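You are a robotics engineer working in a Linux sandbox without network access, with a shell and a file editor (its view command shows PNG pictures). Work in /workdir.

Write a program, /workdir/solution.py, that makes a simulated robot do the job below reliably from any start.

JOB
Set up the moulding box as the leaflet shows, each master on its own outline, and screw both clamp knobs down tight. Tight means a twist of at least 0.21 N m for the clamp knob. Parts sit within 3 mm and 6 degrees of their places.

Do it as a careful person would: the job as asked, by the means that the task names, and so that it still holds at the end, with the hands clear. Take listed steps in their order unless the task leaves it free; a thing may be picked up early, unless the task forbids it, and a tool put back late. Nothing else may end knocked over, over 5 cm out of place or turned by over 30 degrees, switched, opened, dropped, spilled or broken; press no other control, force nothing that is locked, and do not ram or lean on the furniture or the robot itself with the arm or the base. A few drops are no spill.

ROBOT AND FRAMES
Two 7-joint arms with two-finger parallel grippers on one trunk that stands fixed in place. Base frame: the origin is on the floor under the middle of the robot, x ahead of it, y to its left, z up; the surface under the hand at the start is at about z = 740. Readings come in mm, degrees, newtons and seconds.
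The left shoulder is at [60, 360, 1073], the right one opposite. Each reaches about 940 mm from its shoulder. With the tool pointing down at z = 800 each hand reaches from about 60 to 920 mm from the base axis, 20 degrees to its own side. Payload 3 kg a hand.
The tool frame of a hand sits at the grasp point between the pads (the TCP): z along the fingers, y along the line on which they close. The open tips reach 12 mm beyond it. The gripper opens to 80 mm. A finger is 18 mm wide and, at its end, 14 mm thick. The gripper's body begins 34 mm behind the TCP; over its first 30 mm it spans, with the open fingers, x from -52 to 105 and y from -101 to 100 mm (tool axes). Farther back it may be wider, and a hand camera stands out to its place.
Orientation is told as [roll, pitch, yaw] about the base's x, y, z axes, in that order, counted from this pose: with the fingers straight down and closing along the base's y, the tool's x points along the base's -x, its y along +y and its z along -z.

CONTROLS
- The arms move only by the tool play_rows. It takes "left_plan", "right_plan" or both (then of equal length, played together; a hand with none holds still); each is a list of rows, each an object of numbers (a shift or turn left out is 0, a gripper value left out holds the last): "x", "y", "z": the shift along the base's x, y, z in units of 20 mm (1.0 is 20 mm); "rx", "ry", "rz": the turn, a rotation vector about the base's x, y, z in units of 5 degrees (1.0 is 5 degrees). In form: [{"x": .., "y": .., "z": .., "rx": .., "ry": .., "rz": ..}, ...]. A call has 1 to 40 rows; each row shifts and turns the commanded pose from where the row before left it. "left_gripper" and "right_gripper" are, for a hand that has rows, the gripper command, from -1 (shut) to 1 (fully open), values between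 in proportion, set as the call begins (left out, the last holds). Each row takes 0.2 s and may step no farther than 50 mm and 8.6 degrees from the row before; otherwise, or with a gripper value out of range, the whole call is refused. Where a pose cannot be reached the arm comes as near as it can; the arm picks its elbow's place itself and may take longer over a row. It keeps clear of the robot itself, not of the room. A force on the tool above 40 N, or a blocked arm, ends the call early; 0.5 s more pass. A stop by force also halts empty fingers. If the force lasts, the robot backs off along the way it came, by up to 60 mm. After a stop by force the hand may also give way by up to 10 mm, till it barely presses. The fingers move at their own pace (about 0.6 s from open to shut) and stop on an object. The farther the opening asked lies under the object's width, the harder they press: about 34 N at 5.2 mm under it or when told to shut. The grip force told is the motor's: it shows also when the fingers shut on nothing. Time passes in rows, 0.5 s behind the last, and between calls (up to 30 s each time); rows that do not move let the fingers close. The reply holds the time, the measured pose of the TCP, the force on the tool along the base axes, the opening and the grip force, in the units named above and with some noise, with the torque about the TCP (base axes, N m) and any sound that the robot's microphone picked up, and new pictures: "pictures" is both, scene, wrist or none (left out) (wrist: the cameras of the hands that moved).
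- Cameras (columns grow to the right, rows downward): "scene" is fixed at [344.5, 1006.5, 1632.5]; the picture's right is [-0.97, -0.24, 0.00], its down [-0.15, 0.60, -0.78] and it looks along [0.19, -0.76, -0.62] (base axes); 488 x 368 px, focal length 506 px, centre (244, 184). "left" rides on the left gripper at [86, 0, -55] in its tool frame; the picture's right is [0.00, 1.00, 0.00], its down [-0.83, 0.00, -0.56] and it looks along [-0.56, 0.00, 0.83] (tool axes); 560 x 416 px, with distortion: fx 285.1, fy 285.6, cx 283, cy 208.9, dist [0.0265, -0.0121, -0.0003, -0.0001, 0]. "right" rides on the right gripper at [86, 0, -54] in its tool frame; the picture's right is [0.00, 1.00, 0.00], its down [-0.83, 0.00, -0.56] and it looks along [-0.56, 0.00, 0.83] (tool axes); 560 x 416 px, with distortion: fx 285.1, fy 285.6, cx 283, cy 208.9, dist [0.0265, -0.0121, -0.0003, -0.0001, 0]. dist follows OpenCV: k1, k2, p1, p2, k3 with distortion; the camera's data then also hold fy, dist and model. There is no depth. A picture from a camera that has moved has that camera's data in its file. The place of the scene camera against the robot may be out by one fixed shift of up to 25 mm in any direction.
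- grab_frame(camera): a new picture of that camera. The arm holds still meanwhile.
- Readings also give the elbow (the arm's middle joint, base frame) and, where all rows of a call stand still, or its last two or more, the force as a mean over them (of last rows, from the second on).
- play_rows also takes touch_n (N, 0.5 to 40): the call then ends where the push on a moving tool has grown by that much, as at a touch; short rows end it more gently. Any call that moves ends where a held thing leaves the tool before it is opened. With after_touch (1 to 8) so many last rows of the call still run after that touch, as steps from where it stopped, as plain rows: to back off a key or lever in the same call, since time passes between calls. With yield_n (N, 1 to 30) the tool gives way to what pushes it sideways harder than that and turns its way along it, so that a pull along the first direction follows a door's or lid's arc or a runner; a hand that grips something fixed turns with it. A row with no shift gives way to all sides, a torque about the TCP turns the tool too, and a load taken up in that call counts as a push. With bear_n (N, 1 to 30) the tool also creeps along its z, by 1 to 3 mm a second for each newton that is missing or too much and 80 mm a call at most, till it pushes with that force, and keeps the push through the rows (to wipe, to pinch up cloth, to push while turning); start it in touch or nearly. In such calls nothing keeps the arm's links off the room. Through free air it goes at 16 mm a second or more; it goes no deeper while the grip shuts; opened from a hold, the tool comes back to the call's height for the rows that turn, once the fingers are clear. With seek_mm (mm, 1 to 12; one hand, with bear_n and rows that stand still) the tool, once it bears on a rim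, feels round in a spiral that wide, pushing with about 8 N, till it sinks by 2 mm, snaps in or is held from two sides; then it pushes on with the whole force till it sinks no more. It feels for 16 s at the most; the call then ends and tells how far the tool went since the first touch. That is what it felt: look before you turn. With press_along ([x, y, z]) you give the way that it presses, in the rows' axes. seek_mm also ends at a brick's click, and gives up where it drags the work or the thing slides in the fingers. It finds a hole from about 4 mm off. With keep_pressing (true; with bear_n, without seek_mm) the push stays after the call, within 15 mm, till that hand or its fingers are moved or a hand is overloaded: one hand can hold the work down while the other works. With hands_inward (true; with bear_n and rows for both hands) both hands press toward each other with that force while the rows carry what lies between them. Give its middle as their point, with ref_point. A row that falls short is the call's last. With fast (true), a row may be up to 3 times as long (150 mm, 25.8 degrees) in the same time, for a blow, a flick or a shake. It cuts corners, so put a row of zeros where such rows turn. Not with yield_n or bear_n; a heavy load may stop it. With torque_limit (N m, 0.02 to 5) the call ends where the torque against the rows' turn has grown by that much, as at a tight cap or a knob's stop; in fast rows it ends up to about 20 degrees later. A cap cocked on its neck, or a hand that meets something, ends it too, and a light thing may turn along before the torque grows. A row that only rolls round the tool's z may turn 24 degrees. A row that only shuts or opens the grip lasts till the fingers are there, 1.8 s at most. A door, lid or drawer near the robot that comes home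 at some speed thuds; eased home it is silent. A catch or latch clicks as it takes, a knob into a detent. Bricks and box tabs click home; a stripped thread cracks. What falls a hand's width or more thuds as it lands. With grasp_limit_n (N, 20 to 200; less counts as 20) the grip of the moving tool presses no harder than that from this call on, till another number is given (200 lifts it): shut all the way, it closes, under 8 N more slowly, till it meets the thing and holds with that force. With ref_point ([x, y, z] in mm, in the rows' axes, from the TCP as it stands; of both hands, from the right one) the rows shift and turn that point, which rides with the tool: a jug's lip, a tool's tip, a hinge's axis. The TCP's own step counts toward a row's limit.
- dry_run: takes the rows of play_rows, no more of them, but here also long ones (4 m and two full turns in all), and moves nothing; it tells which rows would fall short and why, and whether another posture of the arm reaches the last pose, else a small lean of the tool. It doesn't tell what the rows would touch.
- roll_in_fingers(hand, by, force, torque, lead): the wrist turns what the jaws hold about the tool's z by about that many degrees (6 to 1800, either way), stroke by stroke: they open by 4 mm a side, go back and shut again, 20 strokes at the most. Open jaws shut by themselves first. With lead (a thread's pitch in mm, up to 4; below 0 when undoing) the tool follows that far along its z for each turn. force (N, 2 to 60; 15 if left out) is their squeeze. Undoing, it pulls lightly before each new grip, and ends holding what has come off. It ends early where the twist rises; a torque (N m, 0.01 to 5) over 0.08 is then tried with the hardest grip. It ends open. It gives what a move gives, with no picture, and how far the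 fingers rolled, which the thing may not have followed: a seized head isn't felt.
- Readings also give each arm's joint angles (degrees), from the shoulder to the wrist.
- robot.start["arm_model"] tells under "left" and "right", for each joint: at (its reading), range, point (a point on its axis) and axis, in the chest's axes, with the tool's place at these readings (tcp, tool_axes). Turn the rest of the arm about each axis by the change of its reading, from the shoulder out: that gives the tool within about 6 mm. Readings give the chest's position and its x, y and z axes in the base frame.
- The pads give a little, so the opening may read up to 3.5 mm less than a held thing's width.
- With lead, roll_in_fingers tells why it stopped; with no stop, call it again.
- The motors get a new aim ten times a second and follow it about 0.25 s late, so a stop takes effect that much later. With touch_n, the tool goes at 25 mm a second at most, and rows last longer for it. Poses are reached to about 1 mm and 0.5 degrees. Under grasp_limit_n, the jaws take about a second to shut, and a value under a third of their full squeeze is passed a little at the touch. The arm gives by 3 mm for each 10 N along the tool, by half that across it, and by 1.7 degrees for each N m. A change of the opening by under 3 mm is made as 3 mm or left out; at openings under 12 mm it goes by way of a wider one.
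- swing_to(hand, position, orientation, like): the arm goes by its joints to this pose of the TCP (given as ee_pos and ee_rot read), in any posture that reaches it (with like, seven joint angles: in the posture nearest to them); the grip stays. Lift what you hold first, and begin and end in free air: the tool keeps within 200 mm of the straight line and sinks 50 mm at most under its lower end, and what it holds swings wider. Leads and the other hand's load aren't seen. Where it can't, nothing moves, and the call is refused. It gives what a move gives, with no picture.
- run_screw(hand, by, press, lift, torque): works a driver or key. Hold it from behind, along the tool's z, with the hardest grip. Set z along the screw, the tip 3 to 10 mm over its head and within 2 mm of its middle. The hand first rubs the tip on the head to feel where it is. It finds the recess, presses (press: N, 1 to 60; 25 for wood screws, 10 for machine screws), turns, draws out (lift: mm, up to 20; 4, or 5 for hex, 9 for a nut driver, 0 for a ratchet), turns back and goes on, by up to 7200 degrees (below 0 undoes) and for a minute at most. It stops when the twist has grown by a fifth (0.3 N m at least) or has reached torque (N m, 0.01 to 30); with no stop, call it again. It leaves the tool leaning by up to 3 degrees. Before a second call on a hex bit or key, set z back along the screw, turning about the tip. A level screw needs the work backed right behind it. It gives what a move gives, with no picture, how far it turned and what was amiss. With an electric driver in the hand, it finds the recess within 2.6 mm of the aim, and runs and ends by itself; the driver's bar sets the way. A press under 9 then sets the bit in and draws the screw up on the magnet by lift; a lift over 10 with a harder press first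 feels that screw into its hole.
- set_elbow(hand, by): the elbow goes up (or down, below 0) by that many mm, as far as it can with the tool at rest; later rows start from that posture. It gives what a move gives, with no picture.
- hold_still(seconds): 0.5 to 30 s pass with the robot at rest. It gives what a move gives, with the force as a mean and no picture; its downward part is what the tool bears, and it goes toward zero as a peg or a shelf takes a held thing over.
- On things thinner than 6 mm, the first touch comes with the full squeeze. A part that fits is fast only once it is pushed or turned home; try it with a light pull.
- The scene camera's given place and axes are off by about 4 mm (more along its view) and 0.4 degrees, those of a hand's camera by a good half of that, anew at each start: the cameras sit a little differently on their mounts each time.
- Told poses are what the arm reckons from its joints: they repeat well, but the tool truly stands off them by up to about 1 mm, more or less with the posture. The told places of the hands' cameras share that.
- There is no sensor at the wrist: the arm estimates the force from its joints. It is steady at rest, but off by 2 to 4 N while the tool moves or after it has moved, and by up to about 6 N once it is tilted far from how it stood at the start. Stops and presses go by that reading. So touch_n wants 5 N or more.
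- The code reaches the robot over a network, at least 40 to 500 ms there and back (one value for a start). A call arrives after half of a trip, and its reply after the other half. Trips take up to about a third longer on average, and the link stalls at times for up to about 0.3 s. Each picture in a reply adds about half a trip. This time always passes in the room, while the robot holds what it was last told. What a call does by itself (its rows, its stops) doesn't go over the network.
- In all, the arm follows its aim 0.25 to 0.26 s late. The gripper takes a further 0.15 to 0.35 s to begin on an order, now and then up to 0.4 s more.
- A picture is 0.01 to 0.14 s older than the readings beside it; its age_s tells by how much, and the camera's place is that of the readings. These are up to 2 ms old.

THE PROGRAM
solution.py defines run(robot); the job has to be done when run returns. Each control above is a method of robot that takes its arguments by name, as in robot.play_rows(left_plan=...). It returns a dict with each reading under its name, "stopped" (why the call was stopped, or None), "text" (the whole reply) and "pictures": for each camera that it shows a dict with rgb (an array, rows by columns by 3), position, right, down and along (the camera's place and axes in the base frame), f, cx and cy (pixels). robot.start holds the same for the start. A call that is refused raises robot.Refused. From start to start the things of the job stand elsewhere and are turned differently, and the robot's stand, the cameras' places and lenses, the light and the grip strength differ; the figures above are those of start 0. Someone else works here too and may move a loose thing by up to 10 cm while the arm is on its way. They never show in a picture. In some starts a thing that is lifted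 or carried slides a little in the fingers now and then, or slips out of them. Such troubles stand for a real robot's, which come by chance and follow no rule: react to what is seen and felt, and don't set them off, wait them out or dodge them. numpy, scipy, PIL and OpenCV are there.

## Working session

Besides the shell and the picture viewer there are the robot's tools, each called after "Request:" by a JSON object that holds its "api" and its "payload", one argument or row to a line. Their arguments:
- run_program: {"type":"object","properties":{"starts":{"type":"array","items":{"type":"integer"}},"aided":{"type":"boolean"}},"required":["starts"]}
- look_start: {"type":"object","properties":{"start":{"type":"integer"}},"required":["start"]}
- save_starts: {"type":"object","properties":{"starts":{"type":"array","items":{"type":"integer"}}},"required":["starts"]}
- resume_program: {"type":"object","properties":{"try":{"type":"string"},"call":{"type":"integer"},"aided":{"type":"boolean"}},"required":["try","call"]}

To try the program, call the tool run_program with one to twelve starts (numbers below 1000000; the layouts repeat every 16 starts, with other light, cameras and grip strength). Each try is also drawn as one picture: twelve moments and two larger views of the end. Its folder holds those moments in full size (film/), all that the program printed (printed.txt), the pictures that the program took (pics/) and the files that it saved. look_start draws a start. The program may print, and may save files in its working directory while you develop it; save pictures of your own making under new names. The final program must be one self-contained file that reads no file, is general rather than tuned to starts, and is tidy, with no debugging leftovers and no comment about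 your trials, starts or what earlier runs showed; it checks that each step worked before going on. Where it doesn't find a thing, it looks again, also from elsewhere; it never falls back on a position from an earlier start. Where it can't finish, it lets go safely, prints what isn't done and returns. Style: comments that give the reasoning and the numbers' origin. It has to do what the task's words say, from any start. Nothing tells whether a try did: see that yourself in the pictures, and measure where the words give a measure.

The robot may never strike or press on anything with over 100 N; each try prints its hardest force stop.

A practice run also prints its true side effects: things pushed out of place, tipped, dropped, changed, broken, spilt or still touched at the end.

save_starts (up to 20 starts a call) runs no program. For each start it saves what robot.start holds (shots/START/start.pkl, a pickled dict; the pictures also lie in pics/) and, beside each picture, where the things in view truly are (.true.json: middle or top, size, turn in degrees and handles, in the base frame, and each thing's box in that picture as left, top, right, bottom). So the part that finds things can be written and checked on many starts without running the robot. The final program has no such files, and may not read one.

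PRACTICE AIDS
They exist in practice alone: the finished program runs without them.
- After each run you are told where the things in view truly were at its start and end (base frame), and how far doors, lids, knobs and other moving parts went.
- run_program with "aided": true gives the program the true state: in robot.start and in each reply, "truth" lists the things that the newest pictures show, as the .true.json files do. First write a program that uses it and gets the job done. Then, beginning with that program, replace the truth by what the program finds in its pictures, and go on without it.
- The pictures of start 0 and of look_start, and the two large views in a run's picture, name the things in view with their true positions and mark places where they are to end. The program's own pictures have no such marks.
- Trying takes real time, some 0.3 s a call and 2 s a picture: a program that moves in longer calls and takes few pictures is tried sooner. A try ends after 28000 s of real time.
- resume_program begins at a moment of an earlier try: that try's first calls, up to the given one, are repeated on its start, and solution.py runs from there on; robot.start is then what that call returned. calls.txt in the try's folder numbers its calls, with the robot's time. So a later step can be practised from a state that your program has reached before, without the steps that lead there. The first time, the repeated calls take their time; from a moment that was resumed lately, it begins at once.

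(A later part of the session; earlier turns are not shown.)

```bash
cd /workdir && cat src/c_vision.py
```

```text
# ---------------------------------------------------------------- seeing

# sharp: the share of the outline in view at which the picture has an edge.
# score: the same, counted only as far as the colours are right too.
# shown: how many pixels of the outline are in view.
Fit = namedtuple("Fit", "pose sharp score shown")
# How far a fit may shift a pose along x, y and z and turn it about them.
ON_A_FLAT = (20, 20, 0.01, 0.01, 0.01, 20)
ANY_WAY = (8, 8, 8, 12, 12, 12)


def finger_solids(opening):
    """The two fingers in the tool frame, a little larger than they are."""
    side = traced("0,-7.5 10,-24 10,-34 27,-34 27,-24 15,-7 15,12.5 0,12.5")
    return [np.array([np.c_[np.full(len(side), x), sign * (side[:, 0] + opening / 2),
                            side[:, 1]] for x in (-10.5, 10.5)]) for sign in (-1, 1)]


def sample(image, pixels):
    pixels = pixels.astype(np.float32)
    return cv2.remap(image, pixels[..., 0], pixels[..., 1], cv2.INTER_LINEAR)


def fill_solids(mask, projected, scale=1, corner=0):
    """Draw the silhouettes of solids, given as rings of pixels, into a mask."""
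    for rings in projected:
        rings = np.clip((rings - corner) * scale * 16, -1e6, 1e6).round().astype(np.int32)
        for ring in rings:
            cv2.fillPoly(mask, [ring], 1, shift=4)
        beside = np.roll(rings, -1, 1)
        sides = np.stack([rings[:-1], beside[:-1], beside[1:], rings[1:]], 2)
        for side in sides.reshape(-1, 4, 2):
            cv2.fillConvexPoly(mask, side, 1, shift=4)
    return mask


def colour_maps(image, table):
    """For each colour of the kit: how much each pixel is like it, from 0 to 1.

    Logarithms of colour ratios do not change with the shade, and taking them
    against the table's wood removes the cast of the light and of the camera.
    """
    log = np.log(cv2.GaussianBlur(image, (0, 0), 0.6) + 4)
    red, yellow, light = log[..., 0] - log[..., 1], log[..., 1] - log[..., 2], log.mean(2)
    wood = table & (red > 0.02) & (yellow > 0.08)
    if wood.mean() > 0.005:
        red, yellow, light = (v - np.median(v[wood]) for v in (red, yellow, light))
    else:  # no table in view: take the wood as it mostly looks
        red, yellow, light = red - 0.17, yellow - 0.33, light - 4.85
    # Wood, greys and ochre all lie on the line red = 0.45 * yellow.
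    scarlet = ramp(red - 0.45 * yellow, 0.1, 0.45)
    blue = ramp(-red - yellow, 0.8, 1.1)
    ochre = ramp(yellow, 0.06, 0.28) * (1 - scarlet)
    pale = ramp(-yellow, 0.06, 0.3) * (1 - scarlet)
    grey = pale * (1 - blue)
    return {"red": scarlet, "blue": blue, "ochre": ochre, "paper": pale,
            "white": grey * ramp(light, -0.65, 0.1),
            "black": np.maximum(grey * ramp(-light, 0.15, 0.85),
                                (1 - blue) * (1 - scarlet) * ramp(-light, 0.85, 1.3)),
            "slate": np.maximum(pale, np.maximum(ochre, scarlet)),
            "paint": ramp(light, -0.6, 0.7),
            "wood": ramp(red + yellow, -0.42, -0.28) * ramp(light, -1.0, -0.6)}


class View:
    """One picture of a hand's camera, freed of distortion. things: what is known to be there."""

    def __init__(self, picture, camera, tool, opening, things):
        self.camera, self.tool = camera, tool
        self.focal = np.array([picture["f"], picture.get("fy", picture["f"])])
        self.centre = np.array([picture["cx"], picture["cy"]])
        matrix = np.diag([*self.focal, 1.0])
        matrix[:2, 2] = self.centre
        self.size = picture["rgb"].shape[:2]
        maps = cv2.initUndistortRectifyMap(
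            matrix, np.array(picture.get("dist", np.zeros(5)), float), None, matrix,
            self.size[::-1], cv2.CV_32FC1)
        self.image = np.clip(cv2.remap(picture["rgb"].astype(np.float32), *maps,
                                       cv2.INTER_CUBIC, borderMode=cv2.BORDER_REPLICATE), 0, 255)
        border = np.ones(self.size, np.uint8)
        border[2:-2, 2:-2] = 0
        self.blind = cv2.remap(border, *maps, cv2.INTER_NEAREST, borderValue=1)
        self.blind |= self.mask([moved(tool, rings) for rings in finger_solids(opening)], 3)
        # The table's top reaches at least this far, and is bare where nothing is known to stand.
        rows, columns = np.indices(self.size)
        rays = np.dstack([(np.dstack([columns, rows]) - self.centre) / self.focal,
                          np.ones(self.size)]) @ camera[:3, :3].T
        x, y, _ = (camera[:3, 3] + rays * (camera[2, 3] - TABLE)
                   / np.maximum(-rays[..., 2:], 1e-3)).transpose(2, 0, 1)
        table = (x > 400) & (x < 950) & (y > -450) & (y < 600) & (self.clear_of(things) > 0)
        self.colours = colour_maps(self.image, table)

    def seen_from(self, camera):
        """The same picture, with its camera taken to be elsewhere."""
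        view = copy.copy(self)
        view.camera = camera
        return view

    def pixels(self, points, camera=None):
        seen = moved(invert(self.camera if camera is None else camera), points)
        return seen[..., :2] / np.maximum(seen[..., 2:], 5) * self.focal + self.centre

    def mask(self, solids, margin=0):
        mask = fill_solids(np.zeros(self.size, np.uint8), map(self.pixels, solids))
        return cv2.dilate(mask, np.ones((2 * margin + 1,) * 2, np.uint8))

    def clear_of(self, things, above=0.0):
        """1 where the picture shows neither the fingers nor what these things have above a height.

        The camera looks down, so only what is higher than a thing can hide it.
        """
        solids = [np.maximum(rings, (-np.inf, -np.inf, above)) for thing in things
                  for rings in thing.solids if rings[..., 2].max() > above]
        return (1 - (self.blind | self.mask(solids, 2))).astype(np.float32)


def contour(view, shape, pose):
    """The shape's edge points that lie on its silhouette, and their outward normals."""
    points, steps = shape.edges
    at = view.pixels(moved(pose, points))
    along = view.pixels(moved(pose, points + steps)) - at
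    size = np.linalg.norm(along, axis=1) + 1e-9
    normal = along[:, ::-1] * (1, -1) / size[:, None]
    within = (at > 2).all(1) & (at < np.array(view.size[::-1]) - 3).all(1)
    if not within.any():
        return points[:0], normal[:0], size[:0]
    # Drawn four times finer, the silhouette tells an outer edge from one just inside it.
    corner = at[within].min(0) - 2
    width, height = ((at[within].max(0) + 2 - corner) * 4).astype(int) + 1
    mask = fill_solids(np.zeros((height, width), np.uint8),
                       [view.pixels(moved(pose, rings)) for rings in shape.solids], 4, corner)
    probes = (at[within] - corner + 0.4 * np.array([normal[within], -normal[within]])) * 4
    ahead, behind = mask[probes[..., 1].round().astype(int), probes[..., 0].round().astype(int)]
    sign = np.zeros(len(points))
    sign[within] = behind.astype(float) - ahead
    return points[sign != 0], (normal * sign[:, None])[sign != 0], size[sign != 0]


def mark_contour(view, points, steps, pose):
    """The same for outlines that are drawn on a shape."""
    along = view.pixels(moved(pose, points + steps)) - view.pixels(moved(pose, points))
    size = np.linalg.norm(along, axis=1) + 1e-9
    return points, along[:, ::-1] * (-1, 1) / size[:, None], size


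def hidden(view, points, things):
    """Which points lie behind one of these things, each taken as boxes 1 mm larger."""
    covered = np.zeros(len(points), bool)
    for thing in things:
        inward = invert(thing.pose)
        eye = moved(inward, view.camera[:3, 3])
        rays = moved(inward, points) - eye + 1e-9
        before = 1 - 3 / np.linalg.norm(rays, axis=1)  # what a point just touches hides nothing
        for box in thing.shape.boxes:
            crossings = (box + (-1, 1) - eye[:, None]) / rays[..., None]
            enter, leave = crossings.min(2).max(1), crossings.max(2).min(1)
            covered |= (enter < leave) & (leave > 0) & (enter < before)
    return covered


# For each point of a contour: the match in the picture, the pixels that the point stands
# for, how much of an edge is there, how far the colours agree, and the colour within.
Matches = namedtuple("Matches", "points normals targets sizes steps contrasts insides")


def match_edges(view, thing, among, reach):
    """Look across each visible edge of the model for the edge in the picture.

    The sharpest step within reach pixels wins, counted the more as the
    shape's own colour lies inside of it and another colour outside.
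    """
    shape, pose = thing.shape, thing.pose
    groups = [(*contour(view, shape, pose), shape.colour)]
    groups += [(*mark_contour(view, points, steps, pose), colour)
               for points, steps, colour in shape.marks]
    offsets = np.arange(-reach - 2, reach + 2.01, 0.5)
    clear = (1 - view.blind).astype(np.float32)
    found = [Matches(np.zeros((0, 3)), np.zeros((0, 2)), *np.zeros((5, 0)))]
    for points, normals, sizes, colour in groups:
        if len(points) == 0:
            continue
        at = view.pixels(moved(pose, points))
        lines = at[:, None] + offsets[:, None] * normals[:, None]
        free, rgb = sample(clear, lines), sample(view.image, lines)
        step = np.linalg.norm(rgb[:, 6:-2] - rgb[:, 2:-6], axis=2)
        if colour:
            like = sample(view.colours[colour], lines)
            inside, contrast = like[:, :-8], np.clip(like[:, :-8] - like[:, 8:], 0, 1)
        else:
            inside, contrast = np.ones(step.shape), np.full(step.shape, 0.15)
        merit = step * (0.08 + contrast) * free[:, :-8] * free[:, 8:]
        merit *= np.exp(-0.5 * (offsets[4:-4] / reach) ** 2)
        rows, best = np.arange(len(at)), np.clip(merit.argmax(1), 1, step.shape[1] - 2)
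        # The colour only picks the edge. Its place is the peak of the plain step.
        best += np.argmax([step[rows, best + i] for i in (-1, 0, 1)], 0) - 1
        best = np.clip(best, 1, step.shape[1] - 2)
        before, peak, after = (step[rows, best + i] for i in (-1, 0, 1))
        fraction = (before - after) / (2 * np.minimum(before - 2 * peak + after, -1e-3))
        offset = offsets[4:-4][best] + 0.5 * np.clip(fraction, -1, 1)
        middle = len(offsets) // 2
        keep = free[:, middle - 4:middle + 5].min(1) > 0.99
        keep[keep] = ~hidden(view, moved(pose, points[keep]), among)
        found.append(Matches(*(values[keep] for values in (
            points, normals, (at * normals).sum(1) + offset, sizes, ramp(peak, 4, 20),
            ramp(contrast[rows, best], -0.15, 0.35), inside[rows, best]))))
    return Matches(*map(np.concatenate, zip(*found)))


def match_model(view, model, pose, among, reach):
    """The same for several things that are fixed to each other, in their common frame."""
    things = [part.carried(pose) for part in model]
    found = []
    for part, thing in zip(model, things):
        others = [other for other in things if other is not thing] + among
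        matches = match_edges(view, thing, others, reach)
        found.append(matches._replace(points=moved(part.pose, matches.points)))
    return Matches(*map(np.concatenate, zip(*found)))


def misses(view, matches, pose, camera=None):
    """How many pixels each model edge lies off its match."""
    pixels = view.pixels(moved(pose, matches.points), camera)
    return (pixels * matches.normals).sum(1) - matches.targets


def align(views, model, among, arrange, spreads, reaches):
    """Robust least squares on the edges, for unknowns with the given prior spreads.

    arrange(unknowns, view) gives the model's pose and the camera's.
    """
    spreads = np.array(spreads, float)
    unknowns = np.zeros(len(spreads))
    for reach in reaches:
        matched = []
        for view in views:
            pose, camera = arrange(unknowns, view)
            matched.append((view, match_model(view.seen_from(camera), model, pose, among, reach)))

        def errors(values):
            return np.concatenate([misses(view, matches, *arrange(values, view))
                                   for view, matches in matched])

        # Edge errors are about half a pixel, and alike over some 12 pixels of contour.
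        trust = np.concatenate([m.sizes * m.steps * m.contrasts for _, m in matched]) / 12 / 0.25
        first = errors(unknowns)
        slopes = np.array([errors(unknowns + 0.01 * one) - first
                           for one in np.eye(len(spreads))]).T / 0.01
        step = np.zeros(len(spreads))
        for scale in (1.0, 0.6, 0.4, 0.3):
            weight = trust / (1 + ((first + slopes @ step) / (scale * reach)) ** 2) ** 2
            step = -np.linalg.solve(
                slopes.T @ (slopes * weight[:, None]) + np.diag(spreads ** -2),
                slopes.T @ (weight * first) + unknowns / spreads ** 2)
        unknowns = unknowns + step
    return unknowns


def judge(views, model, pose, among):
    """How well the pictures bear out a model's pose."""
    sharp = agreed = inside = 0.0
    shown = 20.0  # a scrap of contour proves little
    for view in views:
        matches = match_model(view, model, pose, among, 3)
        hits = matches.sizes * matches.steps * ramp(np.abs(misses(view, matches, pose)), 2.2, 0.8)
        sharp += hits.sum()
        agreed += hits @ matches.contrasts
        inside += matches.sizes @ matches.insides
        shown += matches.sizes.sum()
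    agreed *= ramp(inside / shown, 0.15, 0.55)
    return Fit(pose, sharp / shown, agreed / shown, shown)


def fit(views, thing, among, spreads=ON_A_FLAT, axes=np.eye(4), reaches=(6, 4, 3, 2, 2), riders=()):
    """Refine a thing's pose. The spreads say how far it may shift and turn in the given axes.

    among: what may hide it. riders: what is fixed to it, in its own frame.
    """
    model = [Thing(thing.shape, np.eye(4)), *riders]
    pivot = axes.copy()
    pivot[:3, 3] = thing.middle
    rest = invert(pivot) @ thing.pose
    unknowns = align(views, model, among,
                     lambda six, view: (pivot @ nudge(six) @ rest, view.camera), spreads, reaches)
    return judge(views, model, pivot @ nudge(unknowns) @ rest, among)


def best_of(fits, by="score"):
    return max(fits, key=lambda found: getattr(found, by), default=Fit(None, 0.0, 0.0, 0.0))


def right_side_up(views, thing):
    """From 1 down to 0.3, as the faces in view lack the underside's mark or have it wrongly."""
    shape, pose = thing.shape, thing.pose
    agreed, weight = 0.02, 0.02
    for view in views if shape.underside else ():
        facing = unit(view.camera[:3, 3] - thing.middle) @ pose[:3, 2]
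        spots = [view.pixels(moved(pose, points * (1, 1, 0) + (0, 0, shape.bounds[2, 1])
                                   if facing > 0 else points)) for points in shape.underside]
        within, around = (np.log(np.median(sample(view.image, at[None])[0], 0) + 8) for at in spots)
        marked = ramp(np.abs(within - around)[:2].max(), 0.15, 0.35)
        shown = ramp(abs(facing), 0.25, 0.6) * sample(view.clear_of([]), np.vstack(spots)[None]).min()
        agreed += shown * (1 - marked if facing > 0 else marked)
        weight += shown
    return 0.3 + 0.7 * agreed / weight


def grid_within(outline, cell):
    """The x and y of a grid over a convex outline, and 1 where it is within."""
    corner = outline.min(0)
    x, y = np.meshgrid(*map(np.arange, corner, outline.max(0), (cell, cell)))
    within = cv2.fillConvexPoly(np.zeros(x.shape, np.float32),
                                ((outline - corner) / cell).round().astype(np.int32), 1)
    return x, y, within


def find_table(views):
    """The outline of the table as far as the arms get: the rectangle that is mostly wood."""
    x, y, _ = grid_within(rectangle(300, 1020, -700, 720), 6)
    total, weight = np.zeros((2, *x.shape), np.float32)
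    for view in views:
        at = view.pixels(np.dstack([x, y, np.full(x.shape, TABLE)]))
        shown = sample(view.clear_of([]), at)
        total += shown * sample(view.colours["wood"], at)
        weight += shown
    wood = cv2.erode((total > 0.6 * np.maximum(weight, 0.5)).astype(np.uint8), np.ones((2, 2)))
    if wood.mean() < 0.15:
        raise Trouble("the table is not to be seen")
    patches = cv2.connectedComponents(wood, connectivity=4)[1]  # a gap parts it from the next table
    wood = patches == np.bincount(patches[wood > 0]).argmax()
    xs, ys = (values[counts > 0.3 * counts.max()]
              for values, counts in ((x[0], wood.sum(0)), (y[:, 0], wood.sum(1))))
    return rectangle(xs.min(), xs.max(), ys.min(), ys.max())


def footprint_peaks(views, clears, shape, region, cell, count):
    """Rough poses for a shape that stands upright on the table, at so many places.

    Only over its footprint has a thing its colour both when the picture is
    laid on the plane of its foot and when it is laid on that of its top. That
    map is correlated with the footprint, turned step by step.
    """
    solids = shape.solids
    bottom, top = TABLE + solids[0][..., 2].min(), TABLE + solids[0][..., 2].max()
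    x, y, within = grid_within(region, cell)
    total, weight = np.zeros((2, *x.shape), np.float32)
    for view, clear in zip(views, clears):
        levels = [view.pixels(np.dstack([x, y, np.full(x.shape, z)]))
                  for z in (bottom + 1, (bottom + top) / 2, top - 1)]
        shown = np.min([sample(clear, at) for at in levels], 0)
        total += shown * np.min([sample(view.colours[shape.colour], at) for at in levels], 0)
        weight += shown
    evidence = within * total / np.maximum(weight, 0.5)
    half = int((shape.radius + 10) / cell) + 1
    steps = int(shape.symmetry / min(10, 280 / shape.radius))  # the ends move by 5 mm a step
    yaws = np.linspace(0, shape.symmetry, steps, endpoint=False)
    rim = cv2.getStructuringElement(cv2.MORPH_ELLIPSE, (2 * int(6 / cell) + 1,) * 2)
    scores = []
    for yaw in yaws:
        flat = [moved(turn(z=yaw), rings)[..., :2] / cell for rings in solids]
        foot = fill_solids(np.zeros((2 * half + 1,) * 2, np.uint8), flat, corner=-half)
        around = cv2.dilate(foot, rim) - foot
        kernel = (foot / foot.sum() - around / around.sum()).astype(np.float32)
        scores.append(cv2.filter2D(evidence, -1, kernel, borderType=cv2.BORDER_CONSTANT))
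    scores = np.array(scores)
    best = scores.max(0)
    places = np.argwhere((best == maximum_filter(best, 2 * int(12 / cell) + 1)) & (best > 0.15))
    poses, near = [], int(4 / cell) + 1
    for i, j in places[np.argsort(-best[tuple(places.T)])[:count]]:
        i, j = max(i - near, 0), max(j - near, 0)
        patch = scores[:, i:i + 2 * near + 1, j:j + 2 * near + 1]
        by_yaw = patch.max((1, 2))
        peaks = np.flatnonzero((by_yaw == maximum_filter(by_yaw, 3, mode="wrap"))
                               & (by_yaw > 0.7 * by_yaw.max()))
        for k in peaks[np.argsort(-by_yaw[peaks])[:4]]:
            at = tuple(np.add((i, j), np.unravel_index(patch[k].argmax(), patch[k].shape)))
            poses.append(shift(x[at], y[at], TABLE) @ turn(z=yaws[k]))
    return poses


def best_views(views, thing, among, count=3):
    """The few views that show a thing largest and most from above."""
    def worth(view):
        points = thing.corners
        ray = view.camera[:3, 3] - thing.middle
        shown = sample(view.clear_of([]), view.pixels(points)[None])[0] * ~hidden(view, points, among)
        return shown.mean() ** 2 * ray[2] ** 2 / length(ray) ** 3

    worths = np.array(list(map(worth, views)))
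    return [views[i] for i in np.argsort(-worths)[:count] if worths[i] >= 0.4 * worths.max()]


def colour_spots(views, clears, shape, region, count):
    """Points, best first, that have the shape's colour from whichever side they are seen."""
    cell = 4.0
    x, y, within = grid_within(region, cell)
    heights = TABLE + np.arange(5, 90, 8.0)
    grid = np.array([np.dstack([x, y, np.full(x.shape, z)]) for z in heights])
    total, weight = np.zeros((2, *grid.shape[:3]), np.float32)
    for view, clear in zip(views, clears):
        at = view.pixels(grid).reshape(-1, grid.shape[2], 2)
        shown = sample(clear, at).reshape(total.shape)
        total += shown * sample(view.colours[shape.colour], at).reshape(total.shape)
        weight += shown
    # What one view alone shows counts less, and things rather lie low than high.
    evidence = (total / (weight + 0.5)) ** 3 * np.linspace(1, 0.6, len(heights))[:, None, None]
    blur = min(shape.radius / 2, 25) / cell
    evidence = gaussian_filter(evidence * within, (0.7, blur, blur), mode="nearest")
    best = evidence.max(0)
    places = np.argwhere((best == maximum_filter(best, int(shape.radius * 2 / cell)))
                         & (best > 0.01))
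    return [grid[evidence[:, i, j].argmax(), i, j]
            for i, j in places[np.argsort(-best[tuple(places.T)])[:count]]]


def any_pose(views, clears, shape, spot, among):
    """The pose of a part that lies at this spot in whichever way.

    A random search finds poses whose silhouettes cover much of the part's
    colour and little else. The edges then decide between those and their
    half turns, which have much the same silhouettes.
    """
    rng = np.random.default_rng(0)
    hull = shape.corners - shape.middle
    gains = [cv2.resize((2 * view.colours[shape.colour] - 0.9) * clear, None, fx=0.5, fy=0.5,
                        interpolation=cv2.INTER_AREA)
             * length(view.camera[:3, 3] - spot) ** 2 for view, clear in zip(views, clears)]

    def rate(middles, turns):
        points = hull @ turns.as_matrix().transpose(0, 2, 1)
        middles[:, 2] = np.maximum(middles[:, 2], TABLE - points[..., 2].min(1))
        scores = np.zeros(len(middles))
        for view, gain in zip(views, gains):
            at = np.clip(view.pixels(points + middles[:, None]) / 2 - 0.25, -999, 999)
            for i, outline in enumerate((at * 16).astype(np.int32)):
                mask = cv2.fillConvexPoly(np.zeros(gain.shape, np.uint8),
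                                          cv2.convexHull(outline), 1, shift=4)
                scores[i] += cv2.mean(gain, mask)[0] * cv2.countNonZero(mask)
        return scores

    turns = Rotation.from_quat(rng.normal(size=(800, 4)))
    middles = spot + rng.normal(0, shape.radius / 8, (800, 3))
    climbed = []
    for first in np.argsort(-rate(middles, turns))[:12]:
        middle, rotation = middles[first], turns[first]
        for scale in np.geomspace(1, 0.06, 14):
            steps = scale * rng.normal(size=(20, 6)) * (rng.random((20, 6)) < 0.5)
            steps[0] = 0
            tried = middle + steps[:, :3] * (5 + shape.radius / 8)
            spun = rotation * Rotation.from_rotvec(steps[:, 3:] * 15 / np.sqrt((hull ** 2).max(0)))
            scores = rate(tried, spun)
            middle, rotation = tried[scores.argmax()], spun[scores.argmax()]
        climbed.append((scores.max(), shift(*middle) @ spin(rotation.as_rotvec(degrees=True))))
    starts = []
    for _, pose in sorted(climbed, key=lambda entry: -entry[0]):
        for half_turn in (np.eye(4), turn(x=180), turn(y=180), turn(z=180)):
            start = pose @ half_turn @ shift(*-shape.middle)
            if not any(np.less(apart(start @ twin, other), (8, 12)).all()
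                       for other in starts for twin in shape.twins):
                starts.append(start)
    fits = [fit(views, Thing(shape, start), among, ANY_WAY, reaches=(8, 5, 3))
            for start in starts[:20]]
    best = max(fits, key=lambda found: found.score * right_side_up(views, Thing(shape, found.pose)))
    return fit(views, Thing(shape, best.pose), among, ANY_WAY)


def find_leaflet(views):
    """The pose of the leaflet: paper above its lower edge and wood before it."""
    across = np.linspace(-200, 200, 9)
    on_sheet = moved(turn(x=63), [(x, up, 0) for x in across for up in (6, 25, 90)])
    on_wood = [(x, y, 0) for x in across for y in (-7, -18)]
    on_wood += [(side * x, y, 0) for side in (-1, 1) for x in (220, 240) for y in (-7, 0, 5)]
    x, y = np.meshgrid(np.arange(700, 1100, 5.0), np.arange(-400, 500, 10.0))
    feet = np.c_[x.ravel(), y.ravel(), np.full(x.size, TABLE)]
    clears = [view.clear_of([]) for view in views]
    best = (-np.inf, None)
    for yaw in range(-120, -59, 3):  # it faces the robot
        paper = []
        for points in (on_sheet, on_wood):
            total, weight = np.zeros((2, len(feet), len(points)), np.float32)
            for view, clear in zip(views, clears):
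                at = view.pixels(feet[:, None] + moved(turn(z=yaw), points))
                shown = sample(clear, at)
                total += shown * sample(view.colours["paper"], at)
                weight += shown
            paper.append(((total + 0.05) / (weight + 0.1)).mean(1))
        score = paper[0] - paper[1]
        if score.max() > best[0]:
            best = (score.max(), shift(*feet[score.argmax()]) @ turn(z=yaw))
    return fit(views, Thing(LEAFLET, best[1]), [], reaches=(10, 6, 4, 3)).pose
```

```bash
cd /workdir && cat src/d_arm.py src/e_planning.py
```

```text
# ---------------------------------------------------------------- the arms

DOWN = np.diag([-1.0, 1.0, -1.0, 1.0])  # the tool's axes at roll, pitch and yaw 0
Posture = namedtuple("Posture", "wrist slack bend twist")


def split_turn(pose):
    """A tool's orientation as a yaw, and a lean (rotation vector) that comes before it."""
    _, _, z, w = Rotation.from_matrix((pose @ DOWN)[:3, :3]).as_quat()
    yaw = np.degrees(2 * np.arctan2(z, w))
    return yaw, turn_between(DOWN, turn(z=-yaw) @ pose)


def tool_pose(position, yaw, lean=(0, 0, 0)):
    return shift(*position) @ turn(z=yaw) @ spin(lean) @ DOWN


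def camera_pose(picture):
    left, _, right = np.linalg.svd(np.c_[picture["right"], picture["down"], picture["along"]])
    pose = shift(*picture["position"])
    pose[:3, :3] = left @ right
    return pose


class Link:
    """The robot, with its newest readings."""

    def __init__(self, robot):
        self.robot, self.readings = robot, dict(robot.start)

    def call(self, control, **arguments):
        try:
            reply = getattr(self.robot, control)(**arguments)
        except self.robot.Refused as refusal:
            raise Trouble(f"{control} was refused: {refusal}") from refusal
        self.readings.update(reply)
        return reply


class Arm:
    """One arm with its gripper and its camera."""

    # From robot.start["arm_model"]: the lengths from shoulder to elbow to wrist,
    # the kink of the forearm's axis, and the wrist's place against the TCP.
    UPPER, LOWER, KINK = 326.6, 392.8, np.radians(12.1)
    WRIST_BACK, WRIST_OUT = 207.0, 88.0

    def __init__(self, link, hand):
        self.link, self.hand = link, hand
        self.side = 1 if hand == "left" else -1
        start = link.robot.start
        self.shoulder = np.add(start["arm_model"][hand]["point"][0], start["chest position"])
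        self.mount = invert(self.pose) @ camera_pose(start["pictures"][hand])
        self.fix = np.eye(4)  # the camera's true place against its told one
        self.load = None  # what the fingers hold, as a Thing in the tool frame
        self.shunned = []  # poses at which something went wrong
        # Out to its own side, clear of the work and of the other arm.
        self.home = tool_pose((380, 600 * self.side, TABLE + 290), 0)

    def reading(self, name):
        return self.link.readings[f"{self.hand}_{name}"]

    @property
    def pose(self):
        return shift(*self.reading("ee_pos")) @ turn(*self.reading("ee_rot")) @ DOWN

    @property
    def opening(self):
        return self.reading("width")

    def view(self, things):
        """A new picture of these known things, and of what else is there."""
        picture = self.link.call("grab_frame", camera=self.hand)["pictures"][self.hand]
        told = camera_pose(picture)
        tool = told @ invert(self.mount)
        load = [self.load.carried(tool)] if self.load else []
        return View(picture, told @ self.fix, tool, self.opening, things + load)

    def posture(self, pose):
        """The arm at this pose with its elbow up.

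        slack: how much farther it could stretch. bend: the angle between
        forearm and tool. twist: the last joint's angle from the middle of its
        range of +-164 degrees. The wrist lies in the plane of forearm and tool,
        which depends on the wrist in turn: a few rounds settle that.
        """
        axis = pose[:3, 2]
        hub = pose[:3, 3] - self.WRIST_BACK * axis
        forearm, outward = unit(hub - self.shoulder), np.zeros(3)
        for _ in range(4):
            outward = unit(0.2 * outward + forearm - axis * (forearm @ axis))
            wrist = hub - self.WRIST_OUT * outward
            way = wrist - self.shoulder
            span = length(way)
            cosine = (span ** 2 + self.LOWER ** 2 - self.UPPER ** 2) / (2 * span * self.LOWER)
            rise = np.arcsin(way[2] / span) - np.arccos(min(cosine, 1)) - self.KINK
            forearm = unit(way * (1, 1, 0)) * np.cos(rise) + (0, 0, np.sin(rise))
        bend = np.degrees(np.arctan2(forearm @ outward, forearm @ axis))
        roll = np.degrees(np.arctan2(-outward @ pose[:3, 1], -outward @ pose[:3, 0]))
        return Posture(wrist, self.UPPER + self.LOWER - span, bend, wrap(roll + 45 * self.side))

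    def reaches(self, pose):
        """Within the arm's length and its joints' ranges, and with the wrist off the trunk."""
        wrist, slack, bend, twist = self.posture(pose)
        return 1 < slack < 470 and bend > 12 and abs(twist) < 152 and wrist[0] > 230

    def bearing(self, point):
        """The direction from the shoulder to a point."""
        return np.degrees(np.arctan2(point[1] - self.shoulder[1], point[0] - self.shoulder[0]))

    def yaw(self, pose):
        """The tool's yaw, counted so that a change of it never passes the joint's stop."""
        rough = self.posture(pose).twist + self.bearing(pose[:3, 3]) - 45 * self.side
        return rough + wrap(split_turn(pose)[0] - rough)

    def line(self, start, goal, step):
        """Poses along the straight way, at most a step and 8 degrees apart."""
        ends = [np.r_[pose[:3, 3], self.yaw(pose), split_turn(pose)[1]] for pose in (start, goal)]
        change = ends[1] - ends[0]
        count = max(1, length(change[:3]) / step, (abs(change[3]) + length(change[4:])) / 8)
        return [tool_pose(at[:3], at[3], at[4:])
                for at in np.linspace(*ends, int(np.ceil(count)) + 1)[1:]]

    def play(self, rows, **options):
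        reply = self.link.call("play_rows", **{f"{self.hand}_plan": rows}, **options)
        if self.load and ("left the tool" in (reply["stopped"] or "") or self.opening < 4):
            raise Dropped(self)
        return reply

    def move(self, *corners, step=40, **options):
        """Go straight from corner to corner. Tells whether the last one was come to.

        The rows start from the measured pose, so the small lag that the arm
        rests with drops out of a move that goes on in the same direction.
        """
        poses = [self.pose]
        for corner in corners:
            if len(poses) > 1:  # the arm lags: a row at rest keeps it from cutting the corner
                poses.append(poses[-1])
            poses += self.line(poses[-1], corner, step)
        rows = [dict(zip(("x", "y", "z", "rx", "ry", "rz"), map(float, np.r_[
            (b[:3, 3] - a[:3, 3]) / 20, turn_between(a, b) / 5])))
            for a, b in zip(poses, poses[1:])]
        stopped = any(self.play(rows[first:first + 40], **options)["stopped"]
                      for first in range(0, len(rows), 40))
        return not stopped and max(apart(self.pose, poses[-1])) < 5

    def rise(self, height, step=12):
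        return self.move(shift(z=height) @ self.pose, step=step)

    def feel(self, goal):
        """Go slowly toward a pose till something is touched. Tells how far short it stopped."""
        self.move(goal, step=3, touch_n=8)  # 8 N: twice the error of the force in motion
        return length(self.pose[:3, 3] - goal[:3, 3])

    def grip(self, opening):
        """Open the fingers to so many mm; 0 shuts them with full force."""
        self.play([{}], **{f"{self.hand}_gripper": float(np.clip(opening / 40 - 1, -1, 1))})

    def raise_elbow(self):
        """The elbow drifts sideways as the arm works; posture() needs it at the top."""
        joints = self.reading("joint angles")
        if abs(joints[2]) > 15 and abs(joints[1]) > 15:
            self.link.call("set_elbow", hand=self.hand, by=300)


class Dropped(Trouble):
    """What a hand held has slipped out of it."""

    def __init__(self, arm):
        super().__init__(f"the {arm.load.shape.name} slipped out of the fingers")
        self.thing, arm.load = arm.load.carried(arm.pose), None
# ---------------------------------------------------------------- planning

Grasp = namedtuple("Grasp", "pose width cost")  # the TCP's pose in the part's frame
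Plan = namedtuple("Plan", "cost arm grasp goal")  # goal: the pose in which the part is left
HOVER = 55.0  # from this high over a grasp, the camera has the part in mid-picture
WIDER_TO_TAKE, WIDER_TO_LEAVE = 12.0, 7.0
# Turns at which flat pads meet a master's outline squarely from both sides, best first.
FIRM_TURNS = {FROG: (0, 140, 45, 90, 20, 160), HEART: (30, 145, 90, 10),
              BUTTERFLY: (0, 55, 125, 85)}
UP = np.array([0.0, 0.0, 1.0])
HANDY = np.array([540.0, 0.0])  # both arms reach this place on the table with ease


def cost_of(plan):
    return plan.cost if plan else np.inf


def hand_boxes(opening):
    """The hand as boxes (x0, x1, y0, y1, z0, z1) in the tool frame, from pictures of it."""
    boxes = [(-23, 23, -102, 102, -45, -34), (-30, 30, -103, 103, -112, -45),  # body
             (-53, -28, -20, 20, -83, -43), (28, 80, -7, 7, -100, -68),  # plug, camera's stalk
             (75, 108, -20, 20, -85, -47), (100, 117, -20, 20, -80, -56),  # camera
             (-48, 48, -103, 98, -155, -112), (-55, 55, -55, 55, -290, -155)]  # wrist
    for inner, outer, z0, z1 in ((0, 14, -7, 12), (2, 21, -17, -7), (8, 27, -34, -17)):
        boxes += [(-10, 10, opening / 2 + inner, opening / 2 + outer, z0, z1),
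                  (-10, 10, -opening / 2 - outer, -opening / 2 - inner, z0, z1)]
    return np.array(boxes, float).reshape(-1, 3, 2)


def box_distance(points, boxes):
    """The least distance from any of the points to any of the boxes."""
    if len(points) == 0:
        return np.inf
    outside = np.maximum(boxes[:, None, :, 0] - points, points - boxes[:, None, :, 1])
    return float(np.sqrt((np.maximum(outside, 0) ** 2).sum(2).min()))


def lowest(pose, opening, load=None):
    """The height of the lowest point of the hand and of its load."""
    height = pose[2, 3] + (hand_boxes(opening) * pose[2, :3, None]).min(2).sum(1).min()
    return min(height, load.carried(pose).corners[:, 2].min()) if load else height


def sag(shape):
    """How far a slide in the fingers, of some 4 mm and 8 degrees, lowers a part's far end."""
    return 4 + 0.14 * shape.radius


def on_table(shape, pose):
    """The pose raised or lowered so that the shape touches the table."""
    return shift(z=TABLE - moved(pose, shape.corners)[:, 2].min()) @ pose


def upright(pose):
    """The pose set flat on the table."""
    return shift(*pose[:2, 3], TABLE) @ turn(z=heading(pose))


class Room:
    """The things that the hand has to keep clear of, as a cloud of points."""

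    def __init__(self, things):
        self.points = np.vstack([np.zeros((0, 3))]
                                + [moved(thing.pose, thing.shape.skin) for thing in things])

    def gap_to(self, thing):
        return box_distance(moved(invert(thing.pose), self.points), thing.shape.bounds[None])

    def clearance(self, arm, pose, opening, load=None):
        """The gap between these things and the hand with its load, up to 30 mm."""
        points = self.points[self.points[:, 2] > lowest(pose, opening, load) - 30]
        points = points[np.abs(points[:, :2] - pose[:2, 3]).max(1) < 380]
        local, boxes = moved(invert(pose), points), hand_boxes(opening)
        near = ((local > boxes[..., 0].min(0) - 30) & (local < boxes[..., 1].max(0) + 30)).all(1)
        gap = min(30, box_distance(local[near], boxes))
        if len(points):  # the wrist's housing is a ball of some 65 mm
            gap = min(gap, np.linalg.norm(points - arm.posture(pose).wrist, axis=1).min() - 65)
        if load:
            gap = min(gap, box_distance(moved(invert(load.pose), local), load.shape.bounds[None]))
        return gap

    def access(self, arm, pose, opening):
        """What it costs to come straight down to a pose and to leave it; inf if it can't be."""
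        column = [shift(z=height) @ pose for height in (0, 20, HOVER, 90)]
        if lowest(pose, opening) < TABLE + 1 or not all(map(arm.reaches, column[::3])):
            return np.inf
        gaps = []
        for at in column:
            gaps.append(self.clearance(arm, at, opening))
            if gaps[-1] < 1.2:
                return np.inf
        posture = arm.posture(pose)
        across = ramp(-arm.side * arm.bearing(pose[:3, 3]), 30, 60)  # over to the other side
        failures = sum(np.less(apart(pose, other), (70, 8)).all() for other in arm.shunned)
        return (10 / min(gaps) + 4 * ramp(gaps[-1], 20, 5) + 40 / posture.slack
                + (posture.twist / 130) ** 4 + 2 * across + 6 * failures)

    def route(self, arm, goal):
        """Corners of a free way to the goal: up, across and down.

        It runs as low as it safely can, but always higher than a standing
        wall, as loose things may have been moved. Where the leaflet is in the
        way, it draws back toward the shoulder first.
        """
        def drawn_back(pose, by):
            inward = (arm.shoulder - pose[:3, 3]) * (1, 1, 0)
            return shift(*inward * min(by / length(inward), 0.35)) @ pose

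        ends = (arm.pose, goal)
        hand = (arm.opening, arm.load and arm.load.carried(shift(z=sag(arm.load.shape) - 5)))
        if length((goal - arm.pose)[:2, 3]) < 8 and apart(*ends)[1] < 8:  # just up or down
            return [goal]
        needed = min(10, *(self.clearance(arm, shift(z=HOVER) @ end, *hand) - 1 for end in ends))
        for back, level in itertools.product((0, 70, 150, 240), (56, 76, 96, 120, 170)):
            high = [shift(z=max(0, TABLE + level - lowest(end, *hand))) @ end for end in ends]
            across = [high[0], *(drawn_back(at, back) for at in high if back), high[1]]
            way = itertools.chain(*(arm.line(a, b, 15) for a, b in zip(across, across[1:])))
            if all(arm.posture(at).slack > 0.5 and lowest(at, *hand) > TABLE + 50
                   and self.clearance(arm, at, *hand) > needed for at in way):
                corners = [*across, goal]
                return [b for a, b in zip([ends[0]] + corners, corners)
                        if not np.allclose(a, b)] or [goal]
        raise Trouble("there is no free way for the hand")


def pinch(shape, frame):
    """A frame moved midway between pads that close along its y, and their distance then."""
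    points = moved(invert(frame), shape.edges[0])
    touched = points[np.abs(points[:, 0]) < 9, 1]
    width = 32.0 if shape is KNOB else np.ptp(touched)  # pads meet the knob's lobes
    return frame @ shift(y=(touched.min() + touched.max()) / 2), width


def seating_grasps(shape):
    """The grasps from above with which a part can be put in its seat."""
    # Each spot: the part's turn under the hand, x along the pads, the TCP's height, a cost.
    leans = (0, 10, -10, 20, -20, 30, -30)
    if shape is LONG_WALL:
        # Taken off its middle, the notch that is nearer to the camera is in the picture.
        spots = [(yaw, x, 36, cost) for yaw in (0, 180)
                 for x, cost in ((-25, 0), (-45, 2), (25, 3), (-65, 5))]
    elif shape is END_WALL:
        # Off its middle and high up, or the hand would meet the stud beside it.
        spots = [(yaw, x, z, abs(x) / 50 + z / 10 - 4)
                 for yaw in (0, 180) for x in (0, -20, 20) for z in (40, 43)]
    elif shape is STRAP:
        spots = [(yaw, x * sign, 0, cost) for yaw, sign in ((0, 1), (180, -1))
                 for x, cost in ((2, 0), (-8, 1), (16, 2))]
    elif shape is KNOB:
        # It is turned about the tool's axis, so the hand leans no more than the pads give.
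        spots, leans = [(yaw, 0, 15, 0) for yaw in range(0, 360, 60)], (0, 3, -3)
    else:
        spots = [(yaw + half, 0, 14, rank / 2) for half in (0, 180)
                 for rank, yaw in enumerate(FIRM_TURNS[shape])]
    found = []
    for yaw, x, z, cost in spots:
        frame, width = pinch(shape, turn(z=yaw) @ shift(x))
        for lean in leans:
            # The lowest corner of the pads stays 1.6 mm over the part's underside.
            z_tips = 1.6 + 12 * np.cos(np.radians(lean)) + 10 * np.sin(np.radians(abs(lean)))
            pose = frame @ shift(z=max(z, z_tips)) @ turn(y=lean) @ DOWN
            found.append(Grasp(pose, width, cost + abs(lean) / 5 + (shape is KNOB) * abs(lean)))
    return found


def seating_plan(room, arms, thing, seat_pose):
    """The best way to take a thing where it is and leave it at this pose, if there is one."""
    best = None
    for grasp in sorted(seating_grasps(thing.shape), key=cost_of):
        if grasp.cost + 1 >= cost_of(best):
            break
        for arm in arms:
            take = grasp.cost + room.access(arm, thing.pose @ grasp.pose,
                                            grasp.width + WIDER_TO_TAKE)
            for twin in thing.shape.twins:
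                if take < cost_of(best):
                    cost = take + room.access(arm, seat_pose @ twin @ grasp.pose,
                                              grasp.width + WIDER_TO_LEAVE)
                    if cost < cost_of(best):
                        best = Plan(cost, arm, grasp, seat_pose @ twin)
    return best


def pinches(thing):
    """Frames on a part for the middle between the pads, with y as the closing line."""
    shape = thing.shape
    if shape in WALLS:
        out = 70 if shape is LONG_WALL else 22  # as near to an end as the notch allows
        frames = [shift(x, 0, z) for x in (0, -out, out) for z in (10, 36)]
        frames += [shift(x, y, 0) @ turn(x=90) for x in (-out, out) for y in (-3, 3)]
    elif shape is STRAP:
        frames = [shift(x, 0, z) for x in (2, -10, 20) for z in (2, 8)]
        frames += [shift(0, y, z) @ turn(z=90) for y in (-4, 4) for z in (2, 8)]
    else:
        yaws = list(range(0, 180, 15))
        if 30 < tilt(thing.pose) < 150:  # on its edge, just one line across it is level
            yaws = [np.degrees(np.arctan2(thing.pose[2, 1], thing.pose[2, 0]))]
        frames = [turn(z=yaw) @ shift(z=z) for yaw in yaws
                  for z in ((8, 13) if shape is KNOB else (4, 8, 12))]
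    return [pinch(shape, frame) for frame in frames]


def next_rests(thing, frame):
    """How a part, pinched in this frame, can be stood: (its direction that is up, a cost).

    The hand can turn a part by a quarter turn at most, about the closing line.
    So a part that is upside down first goes on its edge, and a wall that lies
    flat, which the pads can take only by its edges, first goes on its end.
    """
    shape, closing = thing.shape, frame[:3, 1]
    if abs(closing[2]) < 0.5 and tilt(thing.pose) < 115:
        # A low part that is let go at a slant just falls flat.
        slants = (0,) if shape in WALLS else (0, -10, 10, -20, 20, -30, 30)
        return [(moved(spin(slant * closing), UP), abs(slant) / 6) for slant in slants]
    slants = (0,) if shape in WALLS else (0, -4, 4, -8, 8)
    return [(moved(spin(slant * closing), side * frame[:3, 0]), 8 + abs(slant) / 2)
            for side in (-1, 1) for slant in slants]


def turning_grasps(thing):
    """Grasps with which a part can be brought nearer to upright: (grasp, what is then up)."""
    found, now_up = [], thing.pose[2, :3]
    for frame, width in pinches(thing):
        closing, anchor = frame[:3, 1], frame[:3, 3]
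        if abs(closing @ now_up) > 0.6:
            continue
        opening = width + WIDER_TO_TAKE
        level = unit(np.cross(closing, now_up))
        for (up, cost), side, lean, depth in itertools.product(
                next_rests(thing, frame), (-1, 1), range(-40, 60, 5), (2.5, 9)):
            pose = np.eye(4)
            pose[:3, :3] = np.c_[side * level, side * closing, np.cross(level, closing)]
            pose = pose @ turn(y=lean) @ DOWN
            lean_then = np.degrees(np.arccos(np.clip(-pose[:3, 2] @ up, -1, 1)))
            if lean_then > 60 or (up[2] < 0.8 and up @ now_up > 0.9):  # too flat, or no gain
                continue
            # Start with the anchor well on the pads, then keep the hand off the table.
            pose[:3, 3] = anchor - depth * pose[:3, 2]
            rest = on_table(thing.shape, upended(up))
            for stand, margin in ((thing.pose, 1.6), (rest, 2.6)):
                pose[:3, 3] += stand[2, :3] * max(0, TABLE + margin - lowest(stand @ pose, opening))
            x, _, z = moved(invert(pose), anchor)
            if (abs(x) < 7.5 and z < 10 and box_distance(
                    moved(invert(pose), thing.shape.skin), hand_boxes(opening + 8)) > 2):
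                cost += (abs(lean) + lean_then) / 20 + (x ** 2 + (z - 2.5) ** 2) / 25
                found.append((Grasp(pose, width, cost + length(anchor - thing.shape.middle) / 20), up))
    return sorted(found, key=lambda entry: entry[0].cost)


def from_edge(table, points):
    """How far within the table's outline the outermost of these points is."""
    points = np.atleast_2d(points)[:, :2]
    return min((points - table.min(0)).min(), (table.max(0) - points).min())


def free_spots(room, table, around):
    """Places on the table, with a cost: those around a point and with room are cheap."""
    spots = []
    for spot in itertools.product(*map(np.arange, table.min(0), table.max(0), (30, 30))):
        free = min(np.linalg.norm(room.points[:, :2] - spot, axis=1).min(), from_edge(table, spot))
        if free > 40:
            spots.append((length(spot - around[:2]) / 70 + 400 / min(free, 130), spot))
    return sorted(spots, key=lambda entry: entry[0])


def resting_plan(room, table, arm, thing, grasp, up, around, cost_after=lambda goal: 0):
    """Where on the table this arm can best stand a part that it holds so, with `up` up."""
    shape = thing.shape
    rest = on_table(shape, upended(up))
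    rest = shift(*-moved(rest, shape.middle)[:2]) @ rest
    plans = []
    for spot_cost, spot in free_spots(room, table, around)[:150]:
        stood = [Thing(shape, shift(*spot) @ turn(z=yaw) @ rest) for yaw in range(0, 360, 30)]
        here = [Plan(spot_cost + apart(one.pose, thing.pose)[1] / 120
                     + room.access(arm, one.pose @ grasp.pose, grasp.width + WIDER_TO_TAKE),
                     arm, grasp, one.pose)
                for one in stood if from_edge(table, one.corners) > 30 and room.gap_to(one) > 22]
        plans += sorted((plan for plan in here if plan.cost < np.inf), key=cost_of)[:4]
        if len(plans) >= 100:
            break
    # Working out what comes after is slow, so only the likeliest are followed up.
    best = None
    for rank, plan in enumerate(sorted(plans, key=cost_of)[:40]):
        if best and (rank >= 12 or plan.cost + 4 >= best.cost):
            break
        cost = plan.cost + cost_after(plan.goal)
        if cost < cost_of(best):
            best = plan._replace(cost=cost)
    return best


def turning_plan(room, arms, thing, table, seating_cost):
    """The best way to stand a part elsewhere, more upright, so that the work can go on."""
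    shape = thing.shape

    def cost_after(goal):
        if tilt(goal) < 45:
            return seating_cost(Thing(shape, upright(goal)))
        return min((grasp.cost + room.access(arm, goal @ grasp.pose, grasp.width + WIDER_TO_TAKE)
                    for grasp, _ in turning_grasps(Thing(shape, goal))[:40:2] for arm in arms),
                   default=np.inf)

    options = []
    for grasp, up in turning_grasps(thing):
        if len(options) >= 6 and grasp.cost + 1 >= options[-1][0]:
            break
        for arm in arms:
            cost = grasp.cost + room.access(arm, thing.pose @ grasp.pose,
                                            grasp.width + WIDER_TO_TAKE)
            if cost < np.inf:
                options = sorted(options + [(cost, arm, grasp, up)], key=lambda entry: entry[0])[:6]
    for cost, arm, grasp, up in options:
        plan = resting_plan(room, table, arm, thing, grasp, up, HANDY, cost_after)
        if plan:
            return plan._replace(cost=cost + plan.cost)
    return None


def screwing_plan(room, arms, knob):
    """The hand and the grasp with which to turn a knob that sits on its stud."""
    plans = [Plan(grasp.cost + room.access(arm, knob.pose @ grasp.pose, grasp.width + WIDER_TO_TAKE),
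                  arm, grasp, knob.pose) for grasp in seating_grasps(KNOB) for arm in arms]
    best = min(plans, key=cost_of)
    return best if best.cost < np.inf else None
```

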